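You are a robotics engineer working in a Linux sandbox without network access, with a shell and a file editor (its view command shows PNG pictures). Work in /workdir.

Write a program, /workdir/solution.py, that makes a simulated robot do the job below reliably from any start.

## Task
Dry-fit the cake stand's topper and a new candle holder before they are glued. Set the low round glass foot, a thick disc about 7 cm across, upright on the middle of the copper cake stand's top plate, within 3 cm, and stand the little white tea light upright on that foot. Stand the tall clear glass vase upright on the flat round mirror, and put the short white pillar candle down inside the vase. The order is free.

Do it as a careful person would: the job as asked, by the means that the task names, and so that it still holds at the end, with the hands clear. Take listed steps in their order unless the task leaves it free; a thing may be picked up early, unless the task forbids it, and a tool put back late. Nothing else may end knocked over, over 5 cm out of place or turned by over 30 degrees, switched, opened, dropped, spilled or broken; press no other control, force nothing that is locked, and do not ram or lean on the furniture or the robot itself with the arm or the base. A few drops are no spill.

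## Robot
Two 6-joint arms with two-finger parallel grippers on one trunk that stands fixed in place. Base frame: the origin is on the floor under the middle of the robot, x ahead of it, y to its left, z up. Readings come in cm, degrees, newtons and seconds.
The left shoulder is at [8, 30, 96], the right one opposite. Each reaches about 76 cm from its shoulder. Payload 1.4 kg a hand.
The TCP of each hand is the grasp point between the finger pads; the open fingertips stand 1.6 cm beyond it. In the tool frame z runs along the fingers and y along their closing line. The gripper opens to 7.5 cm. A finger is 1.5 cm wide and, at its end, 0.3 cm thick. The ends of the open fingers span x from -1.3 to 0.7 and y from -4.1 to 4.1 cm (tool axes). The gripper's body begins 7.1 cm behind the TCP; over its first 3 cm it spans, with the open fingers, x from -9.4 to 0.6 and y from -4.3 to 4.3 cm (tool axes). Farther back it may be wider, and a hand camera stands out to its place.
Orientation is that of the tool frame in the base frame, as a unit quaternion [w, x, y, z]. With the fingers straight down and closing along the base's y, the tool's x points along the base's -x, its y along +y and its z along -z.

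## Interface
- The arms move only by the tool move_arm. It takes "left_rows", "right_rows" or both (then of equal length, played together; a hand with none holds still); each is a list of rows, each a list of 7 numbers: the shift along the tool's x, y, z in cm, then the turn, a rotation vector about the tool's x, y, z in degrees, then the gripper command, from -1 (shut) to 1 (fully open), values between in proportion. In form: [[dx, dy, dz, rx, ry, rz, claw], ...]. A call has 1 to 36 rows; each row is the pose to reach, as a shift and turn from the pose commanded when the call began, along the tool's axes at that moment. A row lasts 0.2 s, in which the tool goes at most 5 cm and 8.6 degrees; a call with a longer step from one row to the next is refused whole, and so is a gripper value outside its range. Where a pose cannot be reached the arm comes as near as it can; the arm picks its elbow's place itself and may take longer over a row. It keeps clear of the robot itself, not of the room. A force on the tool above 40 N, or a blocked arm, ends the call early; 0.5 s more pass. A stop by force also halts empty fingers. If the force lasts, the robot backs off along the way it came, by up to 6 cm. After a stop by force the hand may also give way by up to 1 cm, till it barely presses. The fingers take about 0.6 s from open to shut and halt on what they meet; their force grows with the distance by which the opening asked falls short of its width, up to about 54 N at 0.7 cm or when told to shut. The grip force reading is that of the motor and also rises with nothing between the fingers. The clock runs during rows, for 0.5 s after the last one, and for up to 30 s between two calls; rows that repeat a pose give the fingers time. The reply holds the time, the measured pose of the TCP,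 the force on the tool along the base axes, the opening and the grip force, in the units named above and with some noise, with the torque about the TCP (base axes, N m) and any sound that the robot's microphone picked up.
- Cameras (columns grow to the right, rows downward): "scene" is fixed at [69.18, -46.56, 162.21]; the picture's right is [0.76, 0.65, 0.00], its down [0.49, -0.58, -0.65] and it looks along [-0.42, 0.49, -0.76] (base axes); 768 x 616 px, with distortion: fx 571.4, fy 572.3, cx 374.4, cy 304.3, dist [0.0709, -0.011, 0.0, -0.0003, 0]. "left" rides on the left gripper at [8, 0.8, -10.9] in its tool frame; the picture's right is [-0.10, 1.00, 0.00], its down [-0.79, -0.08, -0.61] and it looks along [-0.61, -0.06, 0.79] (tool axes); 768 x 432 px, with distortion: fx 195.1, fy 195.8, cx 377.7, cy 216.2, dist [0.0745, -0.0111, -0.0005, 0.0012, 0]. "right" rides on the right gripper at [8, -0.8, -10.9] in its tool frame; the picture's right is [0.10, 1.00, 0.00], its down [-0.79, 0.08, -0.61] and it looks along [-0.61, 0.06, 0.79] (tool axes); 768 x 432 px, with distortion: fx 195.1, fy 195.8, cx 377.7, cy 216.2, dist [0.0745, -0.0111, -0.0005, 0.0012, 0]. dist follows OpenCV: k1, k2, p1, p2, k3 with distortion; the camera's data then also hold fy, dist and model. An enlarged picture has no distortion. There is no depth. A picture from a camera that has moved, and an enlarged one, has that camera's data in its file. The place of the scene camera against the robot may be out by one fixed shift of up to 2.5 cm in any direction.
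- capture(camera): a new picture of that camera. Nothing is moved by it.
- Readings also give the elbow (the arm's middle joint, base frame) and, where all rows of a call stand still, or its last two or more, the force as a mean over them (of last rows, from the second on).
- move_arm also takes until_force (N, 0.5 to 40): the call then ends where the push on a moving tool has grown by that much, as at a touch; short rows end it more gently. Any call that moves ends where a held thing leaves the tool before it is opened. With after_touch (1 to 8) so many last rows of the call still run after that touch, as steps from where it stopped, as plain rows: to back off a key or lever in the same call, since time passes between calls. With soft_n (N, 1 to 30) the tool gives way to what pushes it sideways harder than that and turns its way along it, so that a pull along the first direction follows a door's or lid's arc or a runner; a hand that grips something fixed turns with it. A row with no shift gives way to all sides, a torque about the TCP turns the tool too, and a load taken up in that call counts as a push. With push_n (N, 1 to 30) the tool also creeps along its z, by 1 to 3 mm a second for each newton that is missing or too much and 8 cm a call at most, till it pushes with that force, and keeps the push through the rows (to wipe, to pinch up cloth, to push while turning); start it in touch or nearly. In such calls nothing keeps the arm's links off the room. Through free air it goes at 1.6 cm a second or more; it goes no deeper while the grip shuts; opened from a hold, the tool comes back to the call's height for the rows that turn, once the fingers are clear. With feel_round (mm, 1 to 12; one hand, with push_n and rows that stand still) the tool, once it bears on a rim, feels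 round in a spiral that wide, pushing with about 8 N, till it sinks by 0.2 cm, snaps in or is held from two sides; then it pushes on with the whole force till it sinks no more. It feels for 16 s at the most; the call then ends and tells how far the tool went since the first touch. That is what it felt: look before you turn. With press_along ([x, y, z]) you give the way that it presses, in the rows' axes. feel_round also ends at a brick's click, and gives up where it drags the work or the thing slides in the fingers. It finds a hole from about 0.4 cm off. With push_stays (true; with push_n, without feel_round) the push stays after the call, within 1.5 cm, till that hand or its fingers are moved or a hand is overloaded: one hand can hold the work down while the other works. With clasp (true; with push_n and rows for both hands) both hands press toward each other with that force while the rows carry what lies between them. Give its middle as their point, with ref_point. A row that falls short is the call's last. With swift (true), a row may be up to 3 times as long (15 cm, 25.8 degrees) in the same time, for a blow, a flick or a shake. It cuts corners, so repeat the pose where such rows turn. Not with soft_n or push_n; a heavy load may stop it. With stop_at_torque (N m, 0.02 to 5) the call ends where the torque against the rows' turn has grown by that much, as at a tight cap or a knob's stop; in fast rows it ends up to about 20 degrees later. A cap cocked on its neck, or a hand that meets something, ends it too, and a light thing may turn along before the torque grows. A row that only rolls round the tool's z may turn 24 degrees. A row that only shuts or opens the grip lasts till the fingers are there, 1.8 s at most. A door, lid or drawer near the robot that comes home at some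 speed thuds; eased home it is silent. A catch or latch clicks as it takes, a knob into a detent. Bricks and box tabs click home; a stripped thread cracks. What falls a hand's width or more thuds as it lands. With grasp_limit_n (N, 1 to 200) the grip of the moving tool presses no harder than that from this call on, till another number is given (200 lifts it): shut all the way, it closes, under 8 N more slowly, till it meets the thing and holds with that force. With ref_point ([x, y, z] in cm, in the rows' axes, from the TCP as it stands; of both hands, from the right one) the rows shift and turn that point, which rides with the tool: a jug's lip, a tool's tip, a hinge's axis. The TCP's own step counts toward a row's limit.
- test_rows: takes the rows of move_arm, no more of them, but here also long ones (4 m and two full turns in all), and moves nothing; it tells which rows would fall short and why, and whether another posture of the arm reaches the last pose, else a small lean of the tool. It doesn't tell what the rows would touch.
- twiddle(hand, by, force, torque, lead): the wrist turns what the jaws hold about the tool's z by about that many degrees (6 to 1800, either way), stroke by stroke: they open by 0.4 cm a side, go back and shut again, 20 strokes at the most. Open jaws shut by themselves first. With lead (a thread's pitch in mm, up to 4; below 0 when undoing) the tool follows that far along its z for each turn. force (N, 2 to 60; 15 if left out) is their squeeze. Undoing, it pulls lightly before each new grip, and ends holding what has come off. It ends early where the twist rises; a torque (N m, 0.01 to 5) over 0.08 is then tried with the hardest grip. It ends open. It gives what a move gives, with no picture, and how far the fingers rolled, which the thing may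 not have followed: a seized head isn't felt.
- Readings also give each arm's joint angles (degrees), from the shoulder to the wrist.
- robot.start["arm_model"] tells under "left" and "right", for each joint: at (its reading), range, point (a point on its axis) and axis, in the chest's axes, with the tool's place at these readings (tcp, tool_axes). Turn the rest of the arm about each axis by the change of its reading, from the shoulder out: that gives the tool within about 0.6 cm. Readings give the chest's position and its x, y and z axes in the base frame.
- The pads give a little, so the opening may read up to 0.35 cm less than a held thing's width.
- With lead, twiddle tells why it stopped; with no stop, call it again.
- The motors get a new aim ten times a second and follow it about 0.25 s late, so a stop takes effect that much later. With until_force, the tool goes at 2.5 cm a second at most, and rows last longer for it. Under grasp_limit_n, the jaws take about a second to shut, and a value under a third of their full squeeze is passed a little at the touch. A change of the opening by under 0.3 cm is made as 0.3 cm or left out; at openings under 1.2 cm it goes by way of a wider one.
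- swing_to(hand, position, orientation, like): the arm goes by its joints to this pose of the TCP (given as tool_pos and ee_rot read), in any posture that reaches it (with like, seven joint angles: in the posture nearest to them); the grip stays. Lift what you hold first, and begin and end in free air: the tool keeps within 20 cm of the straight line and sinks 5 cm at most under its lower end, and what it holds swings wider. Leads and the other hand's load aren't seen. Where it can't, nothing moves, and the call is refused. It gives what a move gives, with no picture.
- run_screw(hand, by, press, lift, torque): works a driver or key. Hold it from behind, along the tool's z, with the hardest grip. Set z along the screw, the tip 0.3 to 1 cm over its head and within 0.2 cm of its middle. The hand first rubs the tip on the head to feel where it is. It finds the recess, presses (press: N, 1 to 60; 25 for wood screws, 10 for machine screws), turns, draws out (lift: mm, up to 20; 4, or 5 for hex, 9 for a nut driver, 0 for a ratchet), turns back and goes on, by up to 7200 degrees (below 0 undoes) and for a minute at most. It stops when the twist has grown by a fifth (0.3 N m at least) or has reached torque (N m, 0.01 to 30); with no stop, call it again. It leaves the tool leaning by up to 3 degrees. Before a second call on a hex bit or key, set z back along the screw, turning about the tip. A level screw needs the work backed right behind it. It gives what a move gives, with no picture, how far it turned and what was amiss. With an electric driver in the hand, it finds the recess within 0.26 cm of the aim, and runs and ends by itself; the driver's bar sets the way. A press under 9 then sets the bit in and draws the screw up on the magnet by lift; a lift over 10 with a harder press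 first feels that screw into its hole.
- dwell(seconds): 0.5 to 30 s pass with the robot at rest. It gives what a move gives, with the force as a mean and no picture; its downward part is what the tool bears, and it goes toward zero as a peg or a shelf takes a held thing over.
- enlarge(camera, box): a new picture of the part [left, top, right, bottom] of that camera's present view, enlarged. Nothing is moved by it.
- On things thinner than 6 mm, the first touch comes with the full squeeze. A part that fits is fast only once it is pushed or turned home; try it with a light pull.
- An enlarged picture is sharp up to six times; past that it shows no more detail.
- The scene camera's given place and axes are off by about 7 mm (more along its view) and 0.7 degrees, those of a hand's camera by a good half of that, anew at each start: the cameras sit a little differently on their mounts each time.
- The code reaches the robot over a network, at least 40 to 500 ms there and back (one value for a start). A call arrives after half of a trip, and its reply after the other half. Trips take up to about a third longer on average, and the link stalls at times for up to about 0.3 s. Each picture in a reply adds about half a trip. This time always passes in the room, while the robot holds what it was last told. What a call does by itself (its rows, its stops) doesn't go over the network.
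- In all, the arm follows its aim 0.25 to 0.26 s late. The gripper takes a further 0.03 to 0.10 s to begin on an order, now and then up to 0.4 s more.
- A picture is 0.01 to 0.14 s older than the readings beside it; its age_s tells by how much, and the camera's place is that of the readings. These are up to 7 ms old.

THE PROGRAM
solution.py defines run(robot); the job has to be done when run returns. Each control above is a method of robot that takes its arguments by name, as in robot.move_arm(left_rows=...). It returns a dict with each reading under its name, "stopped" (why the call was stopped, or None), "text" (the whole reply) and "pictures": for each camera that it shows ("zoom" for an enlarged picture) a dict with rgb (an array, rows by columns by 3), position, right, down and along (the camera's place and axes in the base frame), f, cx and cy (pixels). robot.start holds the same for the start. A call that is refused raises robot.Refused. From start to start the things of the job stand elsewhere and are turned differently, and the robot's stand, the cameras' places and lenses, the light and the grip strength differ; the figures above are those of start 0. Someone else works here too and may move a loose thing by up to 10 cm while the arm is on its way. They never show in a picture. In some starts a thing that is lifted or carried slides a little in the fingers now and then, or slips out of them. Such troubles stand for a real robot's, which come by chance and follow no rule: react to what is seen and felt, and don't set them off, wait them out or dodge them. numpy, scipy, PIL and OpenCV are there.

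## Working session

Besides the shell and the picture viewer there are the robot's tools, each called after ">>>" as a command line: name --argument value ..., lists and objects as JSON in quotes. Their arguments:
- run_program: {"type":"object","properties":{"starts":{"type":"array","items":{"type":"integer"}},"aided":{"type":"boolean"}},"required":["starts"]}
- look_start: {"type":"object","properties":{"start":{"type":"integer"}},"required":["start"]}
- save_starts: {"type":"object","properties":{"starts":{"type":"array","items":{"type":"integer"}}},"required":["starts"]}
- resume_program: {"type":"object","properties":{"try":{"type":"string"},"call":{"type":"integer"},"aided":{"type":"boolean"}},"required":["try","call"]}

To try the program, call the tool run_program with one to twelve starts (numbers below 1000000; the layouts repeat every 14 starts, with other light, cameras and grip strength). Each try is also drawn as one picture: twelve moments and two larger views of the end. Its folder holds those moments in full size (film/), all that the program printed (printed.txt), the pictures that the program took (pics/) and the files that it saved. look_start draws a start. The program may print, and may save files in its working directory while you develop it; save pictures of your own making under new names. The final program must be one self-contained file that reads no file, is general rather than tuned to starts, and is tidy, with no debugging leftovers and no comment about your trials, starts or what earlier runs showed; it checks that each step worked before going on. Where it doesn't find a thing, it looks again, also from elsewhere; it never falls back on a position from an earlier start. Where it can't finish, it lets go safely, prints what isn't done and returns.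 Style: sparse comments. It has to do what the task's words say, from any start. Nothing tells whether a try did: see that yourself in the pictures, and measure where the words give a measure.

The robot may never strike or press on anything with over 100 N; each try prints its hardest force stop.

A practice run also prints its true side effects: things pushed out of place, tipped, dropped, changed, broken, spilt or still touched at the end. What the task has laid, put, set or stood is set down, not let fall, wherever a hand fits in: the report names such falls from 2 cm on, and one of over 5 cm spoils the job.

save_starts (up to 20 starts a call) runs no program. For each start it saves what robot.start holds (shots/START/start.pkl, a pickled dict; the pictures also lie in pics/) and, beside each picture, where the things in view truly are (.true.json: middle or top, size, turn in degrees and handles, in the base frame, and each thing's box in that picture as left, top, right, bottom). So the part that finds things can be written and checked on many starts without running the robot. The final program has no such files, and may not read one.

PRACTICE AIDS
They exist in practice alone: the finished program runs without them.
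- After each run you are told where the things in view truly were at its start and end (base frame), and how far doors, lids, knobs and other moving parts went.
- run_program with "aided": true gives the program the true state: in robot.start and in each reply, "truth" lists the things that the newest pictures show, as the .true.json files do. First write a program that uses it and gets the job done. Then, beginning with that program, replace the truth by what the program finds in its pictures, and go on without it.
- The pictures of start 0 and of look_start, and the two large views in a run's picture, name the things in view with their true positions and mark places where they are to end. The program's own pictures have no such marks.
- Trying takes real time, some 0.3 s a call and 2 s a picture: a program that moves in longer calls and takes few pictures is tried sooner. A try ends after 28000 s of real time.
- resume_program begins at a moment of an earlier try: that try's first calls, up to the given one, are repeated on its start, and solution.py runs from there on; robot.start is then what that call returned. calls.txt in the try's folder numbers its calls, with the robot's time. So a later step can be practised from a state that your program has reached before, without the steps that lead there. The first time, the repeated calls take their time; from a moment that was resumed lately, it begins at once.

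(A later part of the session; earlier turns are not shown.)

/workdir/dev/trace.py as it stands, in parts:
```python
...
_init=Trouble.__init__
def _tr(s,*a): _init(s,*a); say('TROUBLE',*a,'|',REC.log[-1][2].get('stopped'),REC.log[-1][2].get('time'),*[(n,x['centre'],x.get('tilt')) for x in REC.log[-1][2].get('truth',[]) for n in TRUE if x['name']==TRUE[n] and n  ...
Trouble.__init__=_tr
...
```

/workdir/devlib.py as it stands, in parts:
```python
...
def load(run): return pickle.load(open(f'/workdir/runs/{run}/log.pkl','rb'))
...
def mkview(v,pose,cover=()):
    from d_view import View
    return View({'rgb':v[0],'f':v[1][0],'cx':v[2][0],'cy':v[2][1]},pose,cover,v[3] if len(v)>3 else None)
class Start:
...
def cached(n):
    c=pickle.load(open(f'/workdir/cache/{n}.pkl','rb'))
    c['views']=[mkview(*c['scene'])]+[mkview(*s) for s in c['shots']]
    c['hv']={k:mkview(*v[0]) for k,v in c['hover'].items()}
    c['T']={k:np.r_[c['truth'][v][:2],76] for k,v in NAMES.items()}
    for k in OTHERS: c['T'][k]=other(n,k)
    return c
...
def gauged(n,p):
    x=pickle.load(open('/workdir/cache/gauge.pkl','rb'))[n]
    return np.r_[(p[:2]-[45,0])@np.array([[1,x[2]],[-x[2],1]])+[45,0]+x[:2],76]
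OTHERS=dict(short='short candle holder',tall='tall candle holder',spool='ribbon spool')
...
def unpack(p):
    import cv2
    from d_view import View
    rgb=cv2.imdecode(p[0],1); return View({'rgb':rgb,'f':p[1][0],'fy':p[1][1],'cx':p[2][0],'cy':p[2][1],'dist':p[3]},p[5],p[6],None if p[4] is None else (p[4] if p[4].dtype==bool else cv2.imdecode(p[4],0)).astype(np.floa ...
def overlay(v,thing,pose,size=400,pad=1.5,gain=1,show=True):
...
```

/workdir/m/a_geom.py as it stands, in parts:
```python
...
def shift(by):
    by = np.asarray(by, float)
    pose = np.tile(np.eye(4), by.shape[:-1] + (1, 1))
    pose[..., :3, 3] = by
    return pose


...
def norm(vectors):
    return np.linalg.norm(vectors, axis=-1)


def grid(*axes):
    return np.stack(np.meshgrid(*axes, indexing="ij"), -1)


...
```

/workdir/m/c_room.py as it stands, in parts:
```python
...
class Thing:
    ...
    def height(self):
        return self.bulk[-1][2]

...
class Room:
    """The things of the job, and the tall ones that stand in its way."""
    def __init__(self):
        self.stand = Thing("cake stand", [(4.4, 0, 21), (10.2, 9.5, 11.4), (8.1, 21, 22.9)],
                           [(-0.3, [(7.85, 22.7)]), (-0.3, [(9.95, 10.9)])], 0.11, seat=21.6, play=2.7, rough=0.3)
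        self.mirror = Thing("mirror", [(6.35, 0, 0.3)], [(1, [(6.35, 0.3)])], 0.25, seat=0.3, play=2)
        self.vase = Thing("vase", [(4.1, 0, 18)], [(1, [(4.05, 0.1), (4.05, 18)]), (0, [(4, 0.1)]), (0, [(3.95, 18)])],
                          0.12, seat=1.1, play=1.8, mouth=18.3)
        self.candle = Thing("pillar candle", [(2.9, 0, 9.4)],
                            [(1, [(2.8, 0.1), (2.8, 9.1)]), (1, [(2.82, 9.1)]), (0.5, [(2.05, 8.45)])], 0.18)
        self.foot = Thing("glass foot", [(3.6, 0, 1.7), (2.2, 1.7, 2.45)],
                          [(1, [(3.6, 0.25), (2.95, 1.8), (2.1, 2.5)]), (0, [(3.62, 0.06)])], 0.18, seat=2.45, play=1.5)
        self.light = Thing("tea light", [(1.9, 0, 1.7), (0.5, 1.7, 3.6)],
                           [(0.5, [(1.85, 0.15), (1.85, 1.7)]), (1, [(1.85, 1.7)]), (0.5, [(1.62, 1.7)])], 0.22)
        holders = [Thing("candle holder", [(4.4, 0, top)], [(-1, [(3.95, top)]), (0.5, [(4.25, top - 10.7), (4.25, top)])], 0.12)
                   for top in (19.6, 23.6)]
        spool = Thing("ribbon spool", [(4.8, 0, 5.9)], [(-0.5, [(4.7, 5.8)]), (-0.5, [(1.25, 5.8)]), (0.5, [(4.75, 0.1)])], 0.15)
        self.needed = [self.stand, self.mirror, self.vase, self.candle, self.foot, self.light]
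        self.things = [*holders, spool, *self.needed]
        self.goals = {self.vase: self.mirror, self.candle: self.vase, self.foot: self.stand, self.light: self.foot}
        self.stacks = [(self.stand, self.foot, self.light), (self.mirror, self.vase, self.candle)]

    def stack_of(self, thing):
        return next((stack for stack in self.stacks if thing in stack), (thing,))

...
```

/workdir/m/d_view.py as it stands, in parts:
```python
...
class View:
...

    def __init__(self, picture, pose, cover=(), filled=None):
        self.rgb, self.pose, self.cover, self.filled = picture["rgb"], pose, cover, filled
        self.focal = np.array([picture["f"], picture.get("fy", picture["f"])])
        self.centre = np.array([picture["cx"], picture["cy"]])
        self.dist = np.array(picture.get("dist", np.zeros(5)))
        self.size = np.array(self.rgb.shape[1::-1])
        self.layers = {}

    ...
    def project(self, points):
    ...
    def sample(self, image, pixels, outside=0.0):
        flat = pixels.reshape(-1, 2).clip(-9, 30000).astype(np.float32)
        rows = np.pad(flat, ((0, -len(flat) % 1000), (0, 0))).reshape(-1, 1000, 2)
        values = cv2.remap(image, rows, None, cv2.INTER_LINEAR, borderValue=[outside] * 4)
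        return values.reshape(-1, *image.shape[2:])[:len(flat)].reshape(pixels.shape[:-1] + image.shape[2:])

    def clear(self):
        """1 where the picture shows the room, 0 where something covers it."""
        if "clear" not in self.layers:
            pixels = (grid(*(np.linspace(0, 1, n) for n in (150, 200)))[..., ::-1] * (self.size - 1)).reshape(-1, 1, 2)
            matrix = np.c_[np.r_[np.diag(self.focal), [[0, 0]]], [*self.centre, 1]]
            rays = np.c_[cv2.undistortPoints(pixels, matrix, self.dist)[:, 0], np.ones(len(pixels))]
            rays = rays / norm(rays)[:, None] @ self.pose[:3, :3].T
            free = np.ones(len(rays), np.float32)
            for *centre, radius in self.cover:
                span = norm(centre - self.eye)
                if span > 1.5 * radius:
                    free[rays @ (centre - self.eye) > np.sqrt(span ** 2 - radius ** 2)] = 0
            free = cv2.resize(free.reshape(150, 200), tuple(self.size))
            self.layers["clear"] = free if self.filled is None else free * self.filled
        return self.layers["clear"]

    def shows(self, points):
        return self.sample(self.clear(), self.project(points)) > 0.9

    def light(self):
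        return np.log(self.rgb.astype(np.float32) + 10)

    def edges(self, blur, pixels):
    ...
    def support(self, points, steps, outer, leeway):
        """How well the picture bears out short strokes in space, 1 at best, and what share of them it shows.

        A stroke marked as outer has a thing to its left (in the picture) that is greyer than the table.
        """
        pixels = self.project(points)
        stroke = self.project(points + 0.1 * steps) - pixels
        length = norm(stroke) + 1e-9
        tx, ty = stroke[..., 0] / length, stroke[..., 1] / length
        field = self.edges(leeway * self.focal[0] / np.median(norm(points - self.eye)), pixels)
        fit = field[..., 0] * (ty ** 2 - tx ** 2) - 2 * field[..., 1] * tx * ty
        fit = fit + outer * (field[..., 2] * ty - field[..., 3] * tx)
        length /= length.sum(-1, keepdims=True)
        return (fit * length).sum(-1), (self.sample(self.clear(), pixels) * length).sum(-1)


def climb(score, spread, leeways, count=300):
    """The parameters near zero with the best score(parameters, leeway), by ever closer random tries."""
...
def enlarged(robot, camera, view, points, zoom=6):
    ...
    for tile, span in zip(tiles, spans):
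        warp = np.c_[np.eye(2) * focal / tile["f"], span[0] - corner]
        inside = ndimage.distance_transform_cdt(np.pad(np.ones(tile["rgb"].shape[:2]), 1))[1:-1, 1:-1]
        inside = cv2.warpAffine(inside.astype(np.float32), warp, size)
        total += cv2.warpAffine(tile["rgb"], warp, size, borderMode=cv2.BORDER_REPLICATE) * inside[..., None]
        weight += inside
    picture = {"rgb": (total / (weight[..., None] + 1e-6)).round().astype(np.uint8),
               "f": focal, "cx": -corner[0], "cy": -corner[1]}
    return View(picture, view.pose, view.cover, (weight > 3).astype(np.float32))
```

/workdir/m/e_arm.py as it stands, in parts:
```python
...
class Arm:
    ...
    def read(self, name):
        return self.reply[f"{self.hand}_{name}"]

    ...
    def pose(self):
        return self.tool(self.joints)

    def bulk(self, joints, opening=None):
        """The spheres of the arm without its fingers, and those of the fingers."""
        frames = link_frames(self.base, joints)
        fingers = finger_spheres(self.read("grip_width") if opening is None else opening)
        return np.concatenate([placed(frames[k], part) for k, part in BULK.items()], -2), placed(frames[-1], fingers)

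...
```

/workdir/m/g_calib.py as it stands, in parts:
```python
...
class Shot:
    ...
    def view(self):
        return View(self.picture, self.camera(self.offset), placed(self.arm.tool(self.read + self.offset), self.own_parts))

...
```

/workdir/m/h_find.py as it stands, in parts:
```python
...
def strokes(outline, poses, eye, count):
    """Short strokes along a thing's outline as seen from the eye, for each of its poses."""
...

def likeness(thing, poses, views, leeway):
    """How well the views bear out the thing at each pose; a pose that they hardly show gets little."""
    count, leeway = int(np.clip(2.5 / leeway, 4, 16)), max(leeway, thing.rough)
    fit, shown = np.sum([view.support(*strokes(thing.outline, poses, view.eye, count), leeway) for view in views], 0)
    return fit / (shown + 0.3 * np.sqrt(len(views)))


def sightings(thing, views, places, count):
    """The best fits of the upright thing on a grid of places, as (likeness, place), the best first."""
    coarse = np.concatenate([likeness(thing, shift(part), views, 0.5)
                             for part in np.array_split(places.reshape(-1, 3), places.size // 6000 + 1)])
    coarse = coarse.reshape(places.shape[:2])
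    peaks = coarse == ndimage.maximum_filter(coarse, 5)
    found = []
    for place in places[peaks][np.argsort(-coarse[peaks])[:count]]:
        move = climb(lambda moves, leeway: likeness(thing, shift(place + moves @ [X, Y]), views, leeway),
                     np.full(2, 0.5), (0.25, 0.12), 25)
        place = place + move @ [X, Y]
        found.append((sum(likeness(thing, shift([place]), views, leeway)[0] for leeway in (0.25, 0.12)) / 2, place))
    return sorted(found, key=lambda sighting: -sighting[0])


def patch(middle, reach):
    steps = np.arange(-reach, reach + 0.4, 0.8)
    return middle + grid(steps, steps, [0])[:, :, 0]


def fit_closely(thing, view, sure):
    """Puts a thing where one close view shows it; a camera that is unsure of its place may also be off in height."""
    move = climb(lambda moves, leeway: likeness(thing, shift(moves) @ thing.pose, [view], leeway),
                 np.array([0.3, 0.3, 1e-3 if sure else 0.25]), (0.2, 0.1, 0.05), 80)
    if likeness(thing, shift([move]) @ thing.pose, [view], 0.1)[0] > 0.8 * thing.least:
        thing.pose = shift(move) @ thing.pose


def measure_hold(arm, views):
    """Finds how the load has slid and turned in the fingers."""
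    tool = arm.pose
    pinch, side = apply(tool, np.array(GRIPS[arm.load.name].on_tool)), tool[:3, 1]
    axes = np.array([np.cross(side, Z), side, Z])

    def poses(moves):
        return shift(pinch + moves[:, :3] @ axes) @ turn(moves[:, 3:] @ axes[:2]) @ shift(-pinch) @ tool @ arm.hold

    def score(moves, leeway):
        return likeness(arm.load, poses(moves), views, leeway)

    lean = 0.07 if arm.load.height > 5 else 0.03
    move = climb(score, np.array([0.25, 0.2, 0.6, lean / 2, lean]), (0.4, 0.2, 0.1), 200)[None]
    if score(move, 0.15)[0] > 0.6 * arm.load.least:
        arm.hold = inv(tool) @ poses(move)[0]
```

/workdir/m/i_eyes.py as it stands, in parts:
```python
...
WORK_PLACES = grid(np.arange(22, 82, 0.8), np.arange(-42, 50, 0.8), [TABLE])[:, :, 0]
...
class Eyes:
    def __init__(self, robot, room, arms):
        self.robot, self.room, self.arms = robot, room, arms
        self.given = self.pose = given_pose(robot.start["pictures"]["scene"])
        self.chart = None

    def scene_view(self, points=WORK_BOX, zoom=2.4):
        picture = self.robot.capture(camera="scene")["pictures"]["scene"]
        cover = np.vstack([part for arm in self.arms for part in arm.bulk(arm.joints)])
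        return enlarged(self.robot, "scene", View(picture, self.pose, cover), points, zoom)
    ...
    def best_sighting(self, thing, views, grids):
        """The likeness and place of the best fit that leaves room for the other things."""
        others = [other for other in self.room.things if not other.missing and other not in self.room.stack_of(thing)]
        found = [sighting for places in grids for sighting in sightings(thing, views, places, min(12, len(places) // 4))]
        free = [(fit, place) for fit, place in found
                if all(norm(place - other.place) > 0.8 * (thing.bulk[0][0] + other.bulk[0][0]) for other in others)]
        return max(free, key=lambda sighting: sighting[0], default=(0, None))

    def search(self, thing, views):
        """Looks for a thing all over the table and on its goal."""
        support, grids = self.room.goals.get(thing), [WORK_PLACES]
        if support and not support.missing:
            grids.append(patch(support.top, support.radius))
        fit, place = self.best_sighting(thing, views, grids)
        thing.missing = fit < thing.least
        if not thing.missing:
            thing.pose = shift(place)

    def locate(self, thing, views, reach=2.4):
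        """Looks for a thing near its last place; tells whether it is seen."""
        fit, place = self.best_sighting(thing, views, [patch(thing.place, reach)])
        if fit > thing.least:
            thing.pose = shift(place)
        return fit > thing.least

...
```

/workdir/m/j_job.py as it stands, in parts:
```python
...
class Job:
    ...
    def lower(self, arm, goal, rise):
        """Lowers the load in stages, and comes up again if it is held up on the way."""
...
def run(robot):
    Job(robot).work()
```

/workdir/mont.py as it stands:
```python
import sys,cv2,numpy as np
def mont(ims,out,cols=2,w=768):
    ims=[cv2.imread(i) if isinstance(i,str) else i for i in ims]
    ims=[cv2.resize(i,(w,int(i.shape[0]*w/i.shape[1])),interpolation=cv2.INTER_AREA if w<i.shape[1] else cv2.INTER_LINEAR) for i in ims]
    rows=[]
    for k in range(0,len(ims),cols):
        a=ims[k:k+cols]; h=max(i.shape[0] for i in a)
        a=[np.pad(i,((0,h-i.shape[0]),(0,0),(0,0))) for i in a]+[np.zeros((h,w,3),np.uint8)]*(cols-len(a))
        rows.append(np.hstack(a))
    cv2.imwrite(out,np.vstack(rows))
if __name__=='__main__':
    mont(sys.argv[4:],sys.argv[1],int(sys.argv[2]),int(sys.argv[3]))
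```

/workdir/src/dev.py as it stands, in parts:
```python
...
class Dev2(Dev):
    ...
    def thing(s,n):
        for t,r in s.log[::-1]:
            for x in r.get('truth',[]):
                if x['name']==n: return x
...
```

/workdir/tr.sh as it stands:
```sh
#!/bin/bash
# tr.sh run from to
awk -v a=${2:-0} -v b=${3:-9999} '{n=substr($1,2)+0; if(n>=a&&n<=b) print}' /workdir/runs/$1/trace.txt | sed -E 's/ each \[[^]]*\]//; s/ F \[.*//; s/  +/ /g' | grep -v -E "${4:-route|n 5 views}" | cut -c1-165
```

```bash
cd /workdir; sed -i "s/(n,x\['centre'\],x.get('tilt'))/(n,x.get('centre'),x.get('tilt'))/" dev/trace.py; for r in 0 1 3 4; do echo "== $r"; tail -1 runs/023_start$r/trace.txt; grep -E "MOVE|TROUBLE|hold|views [12] " runs/023_start$r/trace.txt | grep -v "n 5 v" | sed -E 's/  +/ /g; s/ views [12]//' | cut -c1-190 | head -42; done
```

```text
== 0
cpu 112 rss 727
[80] sight candle holder n 75 views 9 fit 0.33 [64.9 27.96 76. ] each [ 0.45 0.07 0.37 0.25 0.21 -0.04 0.05 0.33 0.28] true None None
[80] sight candle holder n 75 views 9 fit 0.17 [65.46 36.81 76. ] each [0.27 0.01 0.22 0.22 0.06 0.01 0. 0.08 0.11] true None None
[80] MOVE glass foot left cost 4.0 pitch 20 head -80
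[88] sight glass foot n 7 fit 0.41 [56.7 13.57 76. ] each [0.34 0.4 ] true [56.1 13.5 75.98] 0
[107] hold glass foot [-0.34 -0.02 0.01] [0.18 0.44] at [ 38.61 20.21 101.36] tilt 0.7 true [ 38.1 20.2 101.78] 0 w 7.1
[107] sight cake stand n 7 fit 0.14 [39.18 20.31 76. ] each [0.1 0.16] true [38.3 20.3 76. ] None
[123] sight glass foot n 7 fit 0.23 [39.45 20.2 97.6 ] each [-0.02 0.46] true [38.8 20.5 97.68] 0
[123] MOVE tea light left cost 0.6 pitch 20 head -10
[129] sight tea light n 7 fit 0.44 [35.86 1.74 76. ] each [0.45 0.23] true [35. 1.8 76. ] 0
[145] hold tea light [-0.11 -0.07 0.19] [0.39 0.29] at [ 39.17 19.6 102.9 ] tilt 3.1 true [ 38.7 19.6 103. ] 1 w 3.6
[145] sight glass foot n 7 fit 0.20 [39.43 20.19 97.6 ] each [-0.06 0.4 ] true [38.8 20.5 97.68] 0
[161] sight tea light n 7 fit 0.37 [ 39.3 20.62 100.05] each [0.21 0.4 ] true [ 38.7 20.7 100.1] 0
[161] MOVE vase right cost 0.0 pitch 20 head 10
[168] sight vase n 7 fit 0.29 [ 51.6 -29.03 76. ] each [0.16 0.35] true [ 50.8 -29.3 76. ] 0
[188] hold vase [ 0.3 -0.96 0.36] [0.25 0.29] at [43.34 -8.31 79.05] tilt 4.0 true [42.2 -7.8 78.9] 4 w 0.58
[188] sight mirror n 7 fit 0.69 [43.29 -7.01 76. ] each [0.44 0.74] true [42.4 -7.1 76. ] None
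[205] sight vase n 7 fit 0.27 [43.22 -7.05 76.3 ] each [0.21 0.27] true [42.4 -7.1 76.3] 0
[205] MOVE pillar candle right cost 1.2 pitch 40 head 50
[211] sight pillar candle n 7 fit 0.42 [60.95 -2.67 76. ] each [0.45 0.27] true [60.3 -2.8 76. ] 0
[219] TROUBLE the right arm was stopped | stopped in row 7 (right hand): the held thing left the tool; the commanded pose is now the measured one 290.4 ('pillar candle', [60.4, -8.8, 81.0], 
[277] MOVE pillar candle right cost 1.5 pitch 35 head 40
[283] sight pillar candle n 7 fit 0.18 [62.13 -7.25 76. ] each [ 0.17 -0.01] true [60.4 -8.8 76.3] 6
[294] sight pillar candle n 31 fit 0.16 [62.35 -6.95 76. ] each [0.2 0.02] true [60.4 -8.8 76.3] 6
[294] TROUBLE the pillar candle is not where it was | None None ('pillar candle', [60.4, -8.8, 81.0], 6)
[353] MOVE pillar candle right cost 3.0 pitch 35 head 40
[361] sight pillar candle n 7 fit 0.18 [62.06 -7.35 76. ] each [ 0.22 -0.02] true [60.4 -8.8 76.3] 6
[372] sight pillar candle n 31 fit 0.17 [62.05 -7.35 76. ] each [ 0.24 -0.03] true [60.4 -8.8 76.3] 6
[372] TROUBLE the pillar candle is not where it was | None None ('pillar candle', [60.4, -8.8, 81.0], 6)
[431] MOVE pillar candle right cost 1.4 pitch 35 head 40
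[437] sight pillar candle n 7 fit 0.15 [62.52 -6.75 76. ] each [0.18 0.04] true [60.4 -8.8 76.3] 6
[448] sight pillar candle n 31 fit 0.13 [62.1 -7.28 76. ] each [ 0.17 -0.03] true [60.4 -8.8 76.3] 6
[448] TROUBLE the pillar candle is not where it was | None None ('pillar candle', [60.4, -8.8, 81.0], 6)
[507] MOVE pillar candle right cost 1.5 pitch 35 head 40
[513] sight pillar candle n 7 fit 0.17 [62.11 -7.19 76. ] each [ 0.17 -0.02] true [60.4 -8.8 76.3] 6
[524] sight pillar candle n 31 fit 0.17 [62.24 -7.09 76. ] each [ 0.16 -0. ] true [60.4 -8.8 76.3] 6
[524] TROUBLE the pillar candle is not where it was | None None ('pillar candle', [60.4, -8.8, 81.0], 6)
[583] MOVE pillar candle right cost 4.3 pitch 55 head 30
[589] sight pillar candle n 7 fit 0.30 [61.36 -8.34 76. ] each [0.27 0.3 ] true [60.4 -8.8 76.3] 6
[602] hold pillar candle [-0.54 -0.19 0.06] [0.26 0.43] at [42.61 -7.22 97.12] tilt 4.0 true [42.1 -7.2 97.2] 5 w 5.38
[602] sight vase n 7 fit 0.22 [43.15 -7. 76.3 ] each [0.08 0.24] true [42.4 -7.1 76.3] 0
[612] sight pillar candle n 7 fit 0.19 [43.66 -7.67 77.4 ] each [-0.05 0.32] true [42.7 -7.5 77.2] 0
[615] sight vase n 7 fit 0.28 [43.23 -6.98 76.3 ] each [0.25] true [42.5 -7.1 76.3] 0
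== 1
cpu 66 rss 785
[80] sight candle holder n 75 views 9 fit 0.42 [64.51 26.98 76. ] each [0.47 0. 0.31 0.2 0.25 0.34 0.06 0.33 0.36] true None None
[80] sight candle holder n 75 views 9 fit 0.31 [65.31 35.95 76. ] each [ 0.28 0. -0.02 0.2 -0.02 0.36 0. 0.18 0.21] true None None
[80] MOVE glass foot left cost 5.8 pitch 15 head -80
[87] sight glass foot n 7 fit 0.43 [54.95 12.75 76. ] each [0.38 0.43] true [55.1 13.5 75.98] 0
[105] hold glass foot [-0.03 -0.06 -0.15] [0.28 0.45] at [ 38.12 19.43 101.62] tilt 0.4 true [ 38.2 19.8 101.78] 1 w 7.1
[105] sight cake stand n 7 fit 0.21 [38.39 20.05 76. ] each [0.16 0.23] true [38.3 20.3 76. ] None
[121] sight glass foot n 7 fit 0.22 [38.53 20.11 97.6 ] each [-0.04 0.45] true [38.4 20.7 97.68] 0
[121] MOVE tea light left cost 1.7 pitch 15 head -10
[127] sight tea light n 7 fit 0.48 [35.93 2.18 76. ] each [0.42 0.4 ] true [36.2 2.5 76. ] 0
[145] hold tea light [-0.09 0. 0.13] [0.39 0.11] at [ 38.19 19.61 103.62] tilt 0.7 true [ 38.3 20. 103.6] 1 w 3.61
[145] sight glass foot n 7 fit 0.26 [38.62 19.88 97.6 ] each [-0.03 0.52] true [38.4 20.7 97.68] 0
[162] sight tea light n 7 fit 0.45 [ 38.66 19.82 100.05] each [0.37 0.41] true [ 38.6 20.3 100.1] 0
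[162] MOVE vase right cost 0.0 pitch 20 head 20
[169] sight vase n 7 fit 0.29 [ 51.71 -15.33 76. ] each [0.14 0.32] true [ 52.4 -14.6 76. ] 0
[187] hold vase [ 0.3 -0.72 0.55] [0.22 0.39] at [41.97 -8.28 79.17] tilt 3.3 true [42.3 -7.3 79. ] 4 w 0.52
[187] sight mirror n 7 fit 0.66 [42.03 -7.56 76. ] each [0.38 0.78] true [42.4 -7.1 76. ] None
[203] sight vase n 7 fit 0.32 [41.42 -7.54 76.3 ] each [0.22 0.3 ] true [42. -7.1 76.3] 0
[203] MOVE pillar candle right cost 0.5 pitch 35 head 30
[209] sight pillar candle n 7 fit 0.52 [62.81 -7.86 76. ] each [0.49 0.48] true [63.4 -6.9 76. ] 0
[221] hold pillar candle [-0.17 -0.07 -0.1 ] [0.38 0.5 ] at [42.05 -8.28 97.37] tilt 1.0 true [42.6 -7.7 97.4] 1 w 5.38
[221] sight vase n 7 fit 0.24 [41.38 -7.53 76.3 ] each [0.11 0.26] true [42. -7.1 76.3] 0
[232] sight pillar candle n 7 fit 0.17 [41.85 -8.01 77.4 ] each [-0.06 0.37] true [42.1 -7.2 77.2] 0
[232] TROUBLE the pillar candle is not seen on the vase | None None ('vase', [41.9, -7.1, 85.3], 0) ('pillar candle', [42.1, -7.2, 81.9], 0)
== 3
cpu 64 rss 734
[80] sight candle holder n 75 views 9 fit 0.37 [63.86 27.57 76. ] each [ 0.38 -0. 0.32 0.25 0.26 0.3 0.08 0.23 0.36] true None None
[80] sight candle holder n 75 views 9 fit 0.31 [64.44 36.52 76. ] each [ 0.13 -0. -0. 0.29 0.03 0.32 0. 0.19 0.28] true None None
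[80] MOVE glass foot left cost 10.8 pitch 5 head 30
[87] sight glass foot n 7 fit 0.43 [52.5 12.71 76. ] each [0.33 0.39] true [53. 13. 75.98] 0
[106] hold glass foot [-0.05 0.01 -0.34] [0.35 0.37] at [ 37.95 20.25 101.27] tilt 3.1 true [ 38.7 20.4 101.38] 0 w 7.1
[106] sight cake stand n 7 fit 0.17 [37.72 20.17 76. ] each [0.11 0.22] true [38.4 20.3 76. ] None
[122] sight glass foot n 7 fit 0.26 [38.2 19.79 97.6 ] each [0.05 0.48] true [38.7 20.3 97.68] 0
[122] MOVE tea light left cost 0.0 pitch 15 head -40
[128] sight tea light n 7 fit 0.48 [34.79 0.74 76. ] each [0.47 0.45] true [35.2 1. 76. ] 0
[144] hold tea light [-0.31 0.09 0.23] [0.24 0.21] at [ 37.75 19.27 102.5 ] tilt 2.4 true [ 38.5 19.4 102.7] 1 w 3.62
[144] sight glass foot n 7 fit 0.07 [37.77 17.11 97.6 ] each [0.08 0.05] true [38.7 20.3 97.68] 0
[160] sight tea light n 7 fit 0.45 [ 38.25 19.61 100.05] each [0.31 0.42] true [ 38.8 19.9 100.1] 0
[160] MOVE vase right cost 0.0 pitch 20 head 10
[167] sight vase n 7 fit 0.30 [ 52.49 -27.09 76. ] each [0.2 0.37] true [ 53.1 -26.9 76. ] 0
[185] hold vase [ 0.28 -0.91 0.33] [0.21 0.25] at [42.04 -8.22 79.16] tilt 3.6 true [42.3 -7.5 79. ] 4 w 0.55
[185] sight mirror n 7 fit 0.69 [41.96 -7.3 76. ] each [0.46 0.74] true [42.4 -7.1 76. ] None
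[202] sight vase n 7 fit 0.28 [41.98 -7.24 76.3 ] each [0.22 0.25] true [42.5 -7. 76.3] 0
[202] MOVE pillar candle left cost 0.5 pitch 35 head -10
[210] sight pillar candle n 7 fit 0.40 [58.07 1.86 76. ] each [0.32 0.43] true [58.7 2.1 76. ] 0
[223] hold pillar candle [ 0.2 -0.36 -0.15] [0.44 0.49] at [42.03 -6.9 96.39] tilt 1.9 true [42.6 -6.8 96.5] 1 w 5.41
[223] sight vase n 7 fit 0.22 [41.93 -7.21 76.3 ] each [0.15 0.26] true [42.5 -7. 76.3] 0
[234] sight pillar candle n 7 fit 0.17 [41.91 -7.02 77.4 ] each [ 0.37 -0.06] true [42.6 -7.2 77.2] 0
[234] TROUBLE the pillar candle is not seen on the vase | None None ('vase', [42.4, -6.9, 85.3], 0) ('pillar candle', [42.6, -7.2, 81.9], 0)
== 4
cpu 53 rss 813
[80] sight candle holder n 75 views 9 fit 0.38 [62.05 24.06 76. ] each [0.13 0.07 0.39 0.31 0.29 0.3 0.06 0.24 0.29] true None None
[80] sight candle holder n 75 views 9 fit 0.23 [62.88 33.36 76. ] each [ 0. 0.01 -0.01 0.23 0.01 0.18 0. 0.24 0.11] true None None
[80] MOVE vase right cost 0.0 pitch 20 head 10
[87] sight vase n 7 fit 0.30 [ 50.11 -29.62 76. ] each [0.14 0.29] true [ 49.8 -29.3 76. ] 0
[105] hold vase [ 0.47 -0.78 0.4 ] [0.29 0.38] at [ 39.71 -11.42 79.19] tilt 3.0 true [ 39. -10.9 79. ] 3 w 0.55
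[105] sight mirror n 7 fit 0.68 [ 39.5 -10.69 76. ] each [0.39 0.78] true [ 38.9 -10.6 76. ] None
[122] sight vase n 7 fit 0.32 [ 39.37 -10.72 76.3 ] each [0.22 0.27] true [ 38.8 -10.5 76.3] 0
[122] MOVE pillar candle right cost 0.4 pitch 25 head 70
[129] sight pillar candle n 7 fit 0.43 [53.9 -3.77 76. ] each [0.29 0.38] true [53.2 -3.5 76. ] 0
[140] hold pillar candle [0.34 0.08 0.16] [0.34 0.5 ] at [ 39.21 -10.51 97.37] tilt 0.6 true [ 38.7 -10.3 97.4] 0 w 5.41
[140] sight vase n 7 fit 0.27 [ 39.28 -10.8 76.3 ] each [0.08 0.28] true [ 38.8 -10.5 76.3] 0
[151] sight pillar candle n 7 fit 0.24 [ 39.04 -10.8 77.4 ] each [0.26 0.11] true [ 38.6 -10.6 77.2] 0
[151] MOVE glass foot right cost 5.9 pitch 40 head 110
[157] sight glass foot n 7 fit 0.36 [47.25 4.37 76. ] each [0.48 0.12] true [46.5 4.7 75.98] 0
[170] hold glass foot [-0.05 -0.1 -0.1 ] [0.43 0.04] at [ 35.48 16.58 101.54] tilt 1.1 true [ 34.7 16.7 101.18] 2 w 7.06
[170] sight cake stand n 7 fit 0.16 [35.34 16.49 76. ] each [0. 0.24] true [34.8 16.8 76. ] None
[180] sight glass foot n 7 fit 0.25 [35.57 16.68 98.1 ] each [0.48 0.01] true [34.8 16.9 97.68] 0
[180] MOVE tea light left cost 6.4 pitch 35 head -40
[188] sight tea light n 7 fit 0.45 [33.98 -2.07 76. ] each [0.47 0.37] true [33.3 -2.1 76. ] 0
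[198] hold tea light [ 0.26 -0.05 0.13] [0.52 0.02] at [ 35.89 16.64 103.11] tilt 2.2 true [ 34.8 16.5 103.5] 0 w 3.6
[198] sight glass foot n 7 fit 0.12 [37. 16.07 98.1 ] each [0.06 0.13] true [34.8 16.9 97.68] 0
[207] sight tea light n 7 fit 0.22 [ 35.5 16.84 100.55] each [0.02 0.48] true [ 34.4 16.6 100.1] 0
[210] sight vase n 7 fit 0.34 [ 39.24 -10.81 76.3 ] each [0.27] true [ 38.8 -10.6 76.3] 0
[212] sight pillar candle n 7 fit 0.42 [ 39.38 -10.47 77.4 ] each [0.41] true [ 38.6 -10.6 77.2] 0
[214] sight glass foot n 7 fit 0.07 [33.14 16.66 98.1 ] each [0.07] true [34.8 16.9 97.68] 0
```

```bash
cd /workdir && cat > t3.py <<'E'
from devlib import *
from i_eyes import *
from mont import mont
room=Room(); by={t.name:t for t in room.things}; ims=[]
for spec in sys.argv[1:]:
  run,call,*rest=spec.split(':'); log,notes=load(run)
  for i,t,k in notes:
    if t=='sight' and i==int(call) and (not rest or rest[0] in k['thing']):
        for v in k['views'][:3]:
            im=overlay(unpack(v),by[k['thing']],shift(k['place']),360,2.5,1.2); cv2.putText(im,f'{run[4:]} {i}',(5,20),0,.6,(255,0,0),2); ims.append(im)
mont(ims,'v/a.png',5,360)
E
python3 t3.py 023_start3:144 023_start4:198 023_start4:214 023_start0:283 023_start1:232 023_start3:234 023_start0:123 023_start4:180; ./tr.sh 023_start0 211 219 xx; python3 - <<'E'
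from devlib import *
log,notes=load('023_start0')
for i in range(214,220):
    n,k,r=log[i]; print(i,r['time'],r['right_tool_pos'],r['right_grip_width'],[(x['centre'],x['tilt']) for x in r['truth'] if 'pillar' in x['name']])
print(np.round(log[219][1]['right_rows'][:8],1))
E
```

```text
[211] sight pillar candle n 7 views 2 fit 0.42 [60.95 -2.67 76. ] true [60.3 -2.8 76. ] 0
[211] close pillar candle True [-0.12 -0.15 -0. ] 0.41
[212] glide err [-0.19 0.1 -0.42] z 87.8
[213] settle err [ 0.08 -0.1 -0.19] rot 0.3
[214] glide err [ 0.11 -0.06 0.6 ] z 84.8
[215] settle err [-0. -0.02 0.05] rot 0.4
[216] fingers (0, 200) 5.35 53.9 moved [ 0.03 0. -0.03] 
[217] glide err [-0.94 -0.39 -2.19] z 87.8
[218] settle err [ 0. -0.07 -0.26] rot 0.5
[218] route right gaps 2.7 2.7 2.8
[219] TROUBLE the right arm was stopped | stopped in row 7 (right hand): the held thing left the tool; the commanded pose is now the measured one 290.4 ('pillar cand
[219] route right gaps 8.0 8.0 11.2
214 281.2 [59.61, -3.92, 85.13] 7.46 [([60.3, -2.8, 80.7], 0)]
215 282.2 [59.49, -3.88, 84.59] 7.46 [([60.3, -2.8, 80.7], 0)]
216 283.5 [59.52, -3.88, 84.56] 5.35 [([60.2, -2.7, 80.7], 0)]
217 285.8 [58.55, -4.27, 85.42] 5.35 [([59.0, -3.2, 81.3], 4)]
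218 287.9 [59.51, -3.95, 87.31] 5.35 [([60.2, -2.8, 83.2], 1)]
219 290.4 [59.4, -12.7, 94.29] 0.0 [([60.4, -8.8, 81.0], 6)]
[[  0.2  -0.4  -0.2   0.4   0.4   0.5  -1. ]
 [  0.4  -1.1  -1.1   1.3   1.3   1.6  -1. ]
 [  0.8  -2.2  -2.9   2.5   2.8   3.4  -1. ]
 [  1.2  -3.2  -4.7   3.8   4.3   5.2  -1. ]
 [  1.7  -4.2  -6.5   5.    5.8   6.9  -1. ]
 [  2.2  -5.1  -8.4   6.2   7.3   8.7  -1. ]
 [  2.8  -5.8 -10.3   7.3   8.8  10.5  -1. ]
 [  3.4  -6.5 -12.2   8.5  10.2  12.3  -1. ]]
```

View /workdir/v/a.png

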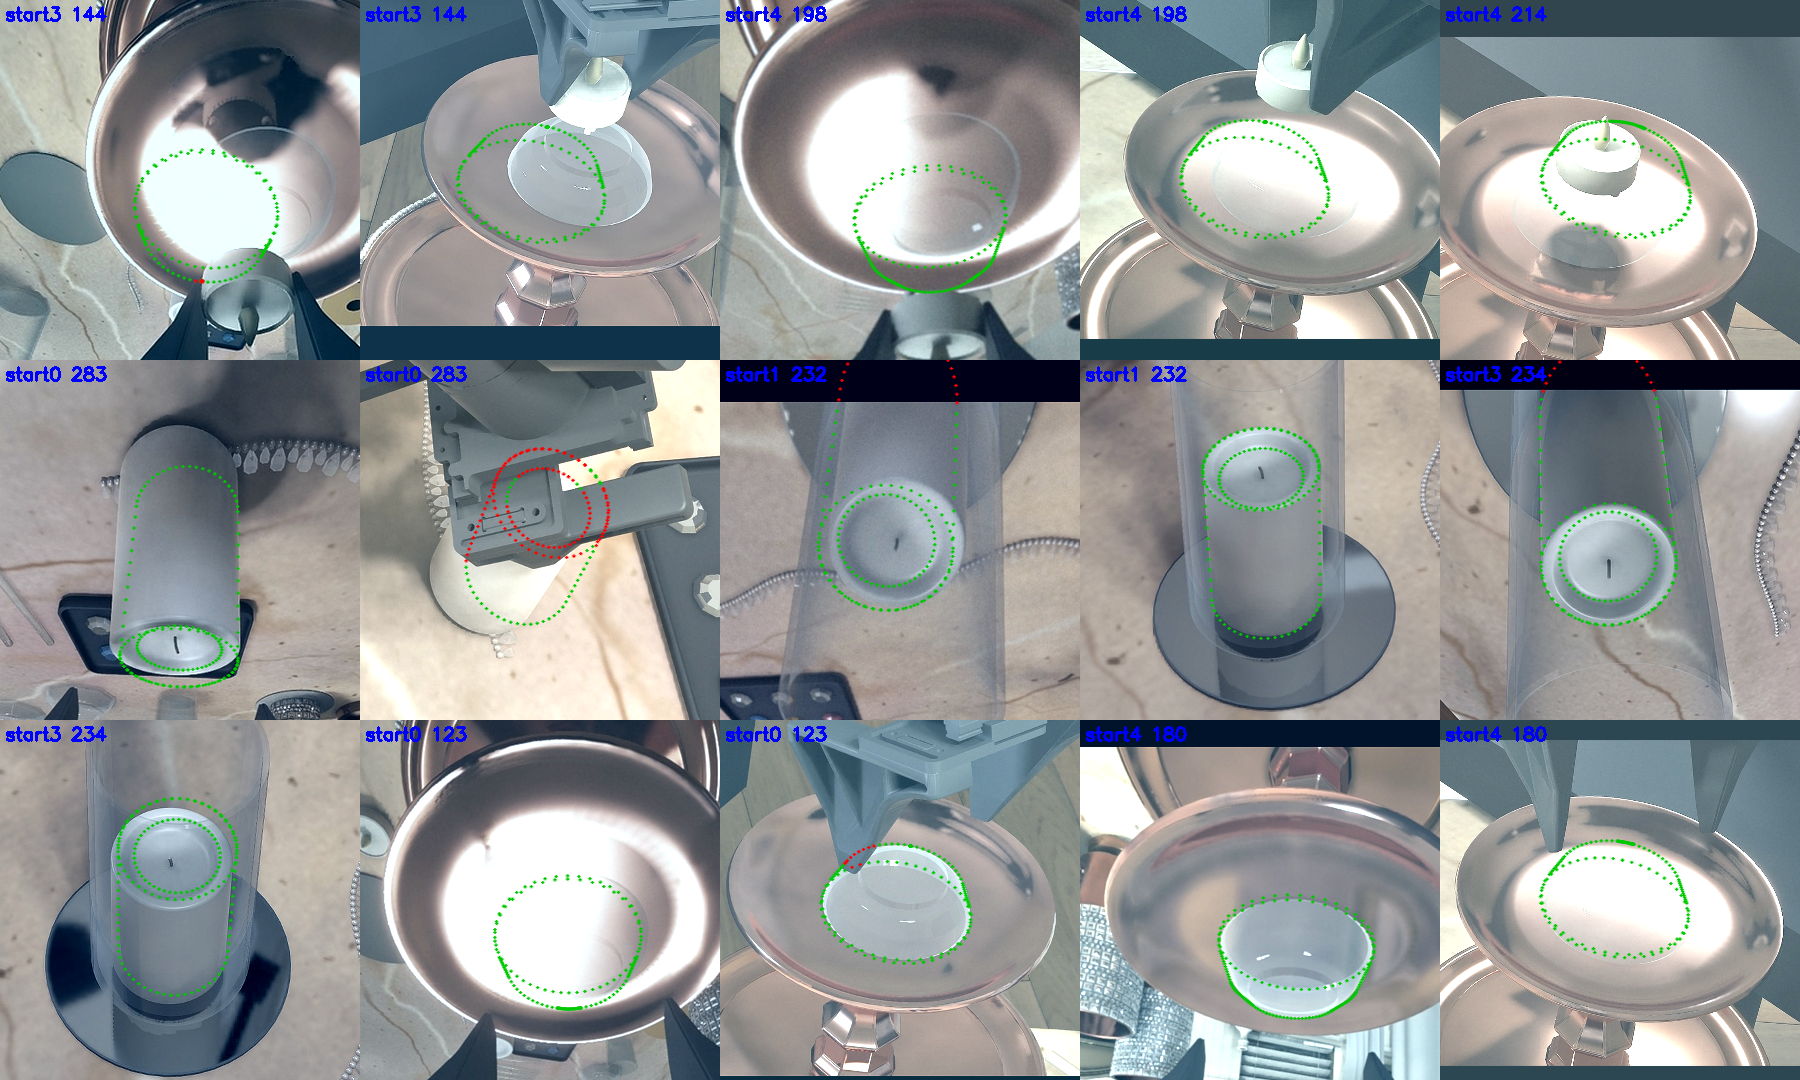

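```bash
cd /workdir && python3 - <<'E'
s=open('m/c_room.py').read()
s=s.replace("0.12, seat=1.1,","0.12, seat=0.9,")
open('m/c_room.py','w').write(s)

s=open('m/d_view.py').read()
a=s.index("    def clear(self):"); b=s.index("    def light(self):")
s=s[:a]+'''    def clear(self):
        """A small map of the picture: 1 where it shows the room, 0 where something covers it."""
        if "clear" not in self.layers:
            pixels = (grid(*(np.linspace(0, 1, n) for n in MAP_SIZE[::-1]))[..., ::-1] * (self.size - 1)).reshape(-1, 1, 2)
            matrix = np.c_[np.r_[np.diag(self.focal), [[0, 0]]], [*self.centre, 1]]
            rays = np.c_[cv2.undistortPoints(pixels, matrix, self.dist)[:, 0], np.ones(len(pixels))]
            rays = rays / norm(rays)[:, None] @ self.pose[:3, :3].T
            free = np.ones(len(rays), np.float32)
            for *centre, radius in self.cover:
                span = norm(centre - self.eye)
                if span > 1.5 * radius:
                    free[rays @ (centre - self.eye) > np.sqrt(span ** 2 - radius ** 2)] = 0
            self.layers["clear"] = free.reshape(MAP_SIZE[::-1]) * self.filled
        return self.layers["clear"]

    def clearness(self, pixels):
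        return self.sample(self.clear(), pixels * (np.array(MAP_SIZE) - 1) / (self.size - 1))

    def shows(self, points):
        return self.clearness(self.project(points)) > 0.9

'''+s[b:]
s=s.replace("cover=(), filled=None","cover=(), filled=1")
s=s.replace("(self.sample(self.clear(), pixels) * length)","(self.clearness(pixels) * length)")
s=s.replace("(weight > 3).astype(np.float32))","cv2.erode(cv2.resize(weight, MAP_SIZE), None) > 0)")
s=s.replace("""pictures

class View:""","""pictures

MAP_SIZE = (320, 240)


class View:""")
open('m/d_view.py','w').write(s)

s=open('m/h_find.py').read()
a=s.index("def likeness"); b=s.index("def measure_hold")
s=s[:a]+'''def likeness(thing, poses, views, leeway):
    """How well the views bear out the thing at each pose. Glare can blind a view, so the better ones count more."""
    count, leeway = int(np.clip(2.5 / leeway, 4, 16)), max(leeway, thing.rough)
    fit, shown = np.stack([view.support(*strokes(thing.outline, poses, view.eye, count), leeway) for view in views], 1)
    weights = np.linspace(1, 0.4, len(views))[np.argsort(-fit, 0).argsort(0)]
    return (weights * fit).sum(0) / ((weights * shown).sum(0) + 0.3 * np.sqrt(weights.sum(0)))


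def sightings(thing, views, places):
    """The best fits of the upright thing on a grid of places, as (likeness, place)."""
    step = norm(places[0, 1] - places[0, 0])
    coarse = np.concatenate([likeness(thing, shift(part), views, 0.6 * step)
                             for part in np.array_split(places.reshape(-1, 3), places.size // 4000 + 1)])
    coarse = coarse.reshape(places.shape[:2])
    peaks = coarse == ndimage.maximum_filter(coarse, 3)
    for place in places[peaks][np.argsort(-coarse[peaks])[:2 + len(places) // 6]]:
        move = climb(lambda moves, leeway: likeness(thing, shift(place + moves @ [X, Y]), views, leeway),
                     np.full(2, 0.6 * step), (0.25, 0.12), 25)
        place = place + move @ [X, Y]
        yield sum(likeness(thing, shift([place]), views, leeway)[0] for leeway in (0.25, 0.12)) / 2, place


def patch(middle, reach):
    steps = np.linspace(-reach, reach, int(13 + 1.6 * reach))
    return middle + grid(steps, steps, [0])[:, :, 0]


def aim_error(thing, view, sure):
    """How far a hand's view has a thing from its place; a camera that is unsure of its own may also be off in height."""
    def score(moves, leeway):
        return likeness(thing, shift(moves) @ thing.pose, [view], leeway)

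    move = climb(score, np.array([0.3, 0.3, 1e-3 if sure else 0.25]), (0.2, 0.1, 0.05), 80)
    return move * (score(move[None], 0.1)[0] > 0.8 * thing.least)


'''+s[b:]
open('m/h_find.py','w').write(s)

s=open('m/i_eyes.py').read()
s=s.replace("sightings(thing, views, places, min(12, len(places) // 4))","sightings(thing, views, places)")
a=s.index("    def search("); b=s.index("    def locate(")
s=s[:a]+'''    def search(self, thing, views):
        """Looks for a thing all over the table and on what it belongs on; tells whether it is seen."""
        stack = self.room.stack_of(thing)
        seats = [patch(lower.top, lower.bulk[-1][0]) for lower in stack[:stack.index(thing)] if not lower.missing]
        fit, place = self.best_sighting(thing, views, [WORK_PLACES, *seats])
        if fit > thing.least:
            thing.pose, thing.missing = shift(place), False
        return fit > thing.least

'''+s[b:]
open('m/i_eyes.py','w').write(s)

s=open('devlib.py').read()
s=s.replace("v[3] if len(v)>3 else None)","small(v[3]) if len(v)>3 else 1)")
s=s.replace("None if p[4] is None else (p[4] if p[4].dtype==bool else cv2.imdecode(p[4],0)).astype(np.float32))","1 if p[4] is None else small(p[4] if p[4].dtype==bool else cv2.imdecode(p[4],0)))")
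s+='''
def small(m):
    import cv2
    return 1 if m is None else cv2.erode(cv2.resize(m.astype(np.float32),(320,240)),None)>0.5
'''
open('devlib.py','w').write(s)
E
cat > t2.py <<'E'
from devlib import *
from i_eyes import *
import time,resource
for n in map(int,sys.argv[1:]):
    room=Room(); c=cached(n); out=[]; t0=time.time()
    for k,th in zip([*OTHERS,'stand','mirror','vase','candle','foot','light'],room.things):
        P=gauged(n,c['T'][k]); f=list(sightings(th,c['views'],WORK_PLACES))
        f=[x for x in f if all(norm(x[1]-o.place)>0.8*(th.bulk[0][0]+o.bulk[0][0]) for o in room.things if o.pose is not None and o not in room.stack_of(th))]
        good=max([x for x in f if norm(x[1]-P)<1.5],key=lambda x:x[0],default=(0,P)); bad=max([x[0] for x in f if norm(x[1]-P)>=1.5])
        th.pose=shift(P); out.append(f'{k} {good[0]:.2f}/{bad:.2f}')
    print(n,' '.join(out),'%.0fs'%(time.time()-t0),resource.getrusage(0).ru_maxrss//1024,flush=True)
E
python3 t2.py 0 1 2 3 4 5 6 > o1 & python3 t2.py 7 8 9 10 11 12 13 > o2; wait; cat o1 o2
cat > t4.py <<'E'
from devlib import *
from i_eyes import *
room=Room(); by={t.name:t for t in room.things}
for run in sys.argv[1:]:
  log,notes=load(run); out=[]
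  m=[k for i,t,k in notes if t=='sight' and k['thing']=='mirror'][0]; off=m['place']-m['truth'][0]
  for i,t,k in notes:
    if t=='sight' and len(k['views'])<3 and k['n']==7 and k['truth'][0] is not None:
        th=by[k['thing']]; P=k['truth'][0]+off; P[2]=np.round(P[2],1)-(0.08 if 97<P[2]<101 else 0)
        f=list(sightings(th,[unpack(v) for v in k['views']],patch(P+[.5,.4,0],2.4)))
        good=max([x for x in f if norm(x[1]-P)<1.1],key=lambda x:x[0],default=(0,P)); bad=max([x[0] for x in f if norm(x[1]-P)>=1.1],default=0)
        out.append(f'{i}{th.name[-5:]} {good[0]:.2f}/{bad:.2f}')
  print(run,', '.join(out),flush=True)
E
python3 t4.py 023_start0 023_start1 > o1 & python3 t4.py 023_start3 023_start4 > o2; wait; cat o1 o2
```

```text
0 short 0.32/0.09 tall 0.25/0.07 spool 0.38/0.08 stand 0.20/0.05 mirror 0.70/0.15 vase 0.32/0.09 candle 0.52/0.09 foot 0.32/0.13 light 0.39/0.18 19s 593
1 short 0.40/0.09 tall 0.33/0.09 spool 0.38/0.07 stand 0.22/0.06 mirror 0.66/0.14 vase 0.31/0.09 candle 0.48/0.12 foot 0.32/0.14 light 0.40/0.17 19s 679
2 short 0.29/0.09 tall 0.24/0.08 spool 0.35/0.08 stand 0.22/0.05 mirror 0.70/0.15 vase 0.31/0.08 candle 0.45/0.09 foot 0.42/0.12 light 0.38/0.20 21s 719
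3 short 0.37/0.07 tall 0.31/0.08 spool 0.39/0.07 stand 0.21/0.05 mirror 0.72/0.17 vase 0.31/0.08 candle 0.55/0.10 foot 0.28/0.14 light 0.40/0.20 21s 719
4 short 0.37/0.09 tall 0.23/0.09 spool 0.37/0.07 stand 0.21/0.10 mirror 0.74/0.16 vase 0.33/0.09 candle 0.53/0.13 foot 0.34/0.15 light 0.37/0.16 19s 719
5 short 0.34/0.12 tall 0.26/0.08 spool 0.35/0.07 stand 0.20/0.09 mirror 0.70/0.17 vase 0.28/0.08 candle 0.53/0.13 foot 0.28/0.15 light 0.37/0.20 19s 726
6 short 0.37/0.08 tall 0.29/0.11 spool 0.33/0.08 stand 0.23/0.05 mirror 0.72/0.17 vase 0.32/0.07 candle 0.48/0.11 foot 0.35/0.15 light 0.42/0.21 19s 726
7 short 0.40/0.07 tall 0.20/0.07 spool 0.34/0.07 stand 0.21/0.10 mirror 0.69/0.16 vase 0.33/0.08 candle 0.48/0.10 foot 0.29/0.11 light 0.39/0.13 19s 649
8 short 0.38/0.09 tall 0.34/0.07 spool 0.34/0.07 stand 0.24/0.06 mirror 0.81/0.18 vase 0.31/0.09 candle 0.49/0.11 foot 0.31/0.13 light 0.39/0.21 19s 649
9 short 0.40/0.09 tall 0.29/0.08 spool 0.40/0.07 stand 0.22/0.05 mirror 0.73/0.17 vase 0.29/0.09 candle 0.53/0.10 foot 0.32/0.17 light 0.37/0.19 18s 649
10 short 0.37/0.14 tall 0.29/0.09 spool 0.38/0.07 stand 0.20/0.06 mirror 0.73/0.17 vase 0.30/0.07 candle 0.50/0.10 foot 0.29/0.15 light 0.39/0.18 21s 669
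11 short 0.38/0.08 tall 0.28/0.08 spool 0.38/0.07 stand 0.21/0.06 mirror 0.78/0.18 vase 0.32/0.09 candle 0.58/0.08 foot 0.34/0.16 light 0.42/0.19 23s 669
12 short 0.40/0.08 tall 0.26/0.06 spool 0.39/0.08 stand 0.21/0.06 mirror 0.74/0.15 vase 0.31/0.08 candle 0.54/0.10 foot 0.32/0.14 light 0.41/0.20 21s 758
13 short 0.34/0.09 tall 0.27/0.08 spool 0.35/0.08 stand 0.20/0.06 mirror 0.77/0.20 vase 0.33/0.08 candle 0.53/0.12 foot 0.31/0.15 light 0.39/0.22 18s 758
023_start0 88 foot 0.45/0.05, 107stand 0.15/0.04, 123 foot 0.33/0.09, 129light 0.47/0.08, 145 foot 0.31/0.10, 161light 0.41/0.13, 168vase 0.30/0.08, 188irror 0.65/0.07, 205vase 0.27/0.11, 211andle 0.42/0.12, 283andle 0.26/0.19, 361andle 0.25/0.19, 437andle 0.25/0.17, 513andle 0.24/0.20, 589andle 0.26/0.12, 602vase 0.23/0.08, 612andle 0.27/0.13, 615vase 0.27/0.12, 617andle 0.34/0.14, 619 foot 0.40/0.10, 621light 0.44/0.13
023_start1 87 foot 0.43/0.11, 105stand 0.23/0.06, 121 foot 0.36/0.09, 127light 0.49/0.12, 145 foot 0.38/0.11, 162light 0.45/0.13, 169vase 0.33/0.07, 187irror 0.66/0.06, 203vase 0.32/0.15, 209andle 0.50/0.15, 221vase 0.25/0.14, 232andle 0.31/0.15
023_start3 87 foot 0.42/0.08, 106stand 0.19/0.06, 122 foot 0.35/0.11, 128light 0.47/0.10, 144 foot 0.28/0.11, 160light 0.47/0.09, 167vase 0.30/0.07, 185irror 0.63/0.05, 202vase 0.27/0.09, 210andle 0.43/0.16, 223vase 0.22/0.08, 234andle 0.31/0.12
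023_start4 87vase 0.33/0.15, 105irror 0.67/0.09, 122vase 0.33/0.16, 129andle 0.44/0.12, 140vase 0.29/0.16, 151andle 0.36/0.17, 157 foot 0.40/0.08, 170stand 0.20/0.11, 180 foot 0.30/0.11, 188light 0.45/0.17, 198 foot 0.12/0.13, 207light 0.46/0.16, 210vase 0.35/0.19, 212andle 0.41/0.20, 214 foot 0.24/0.14
```

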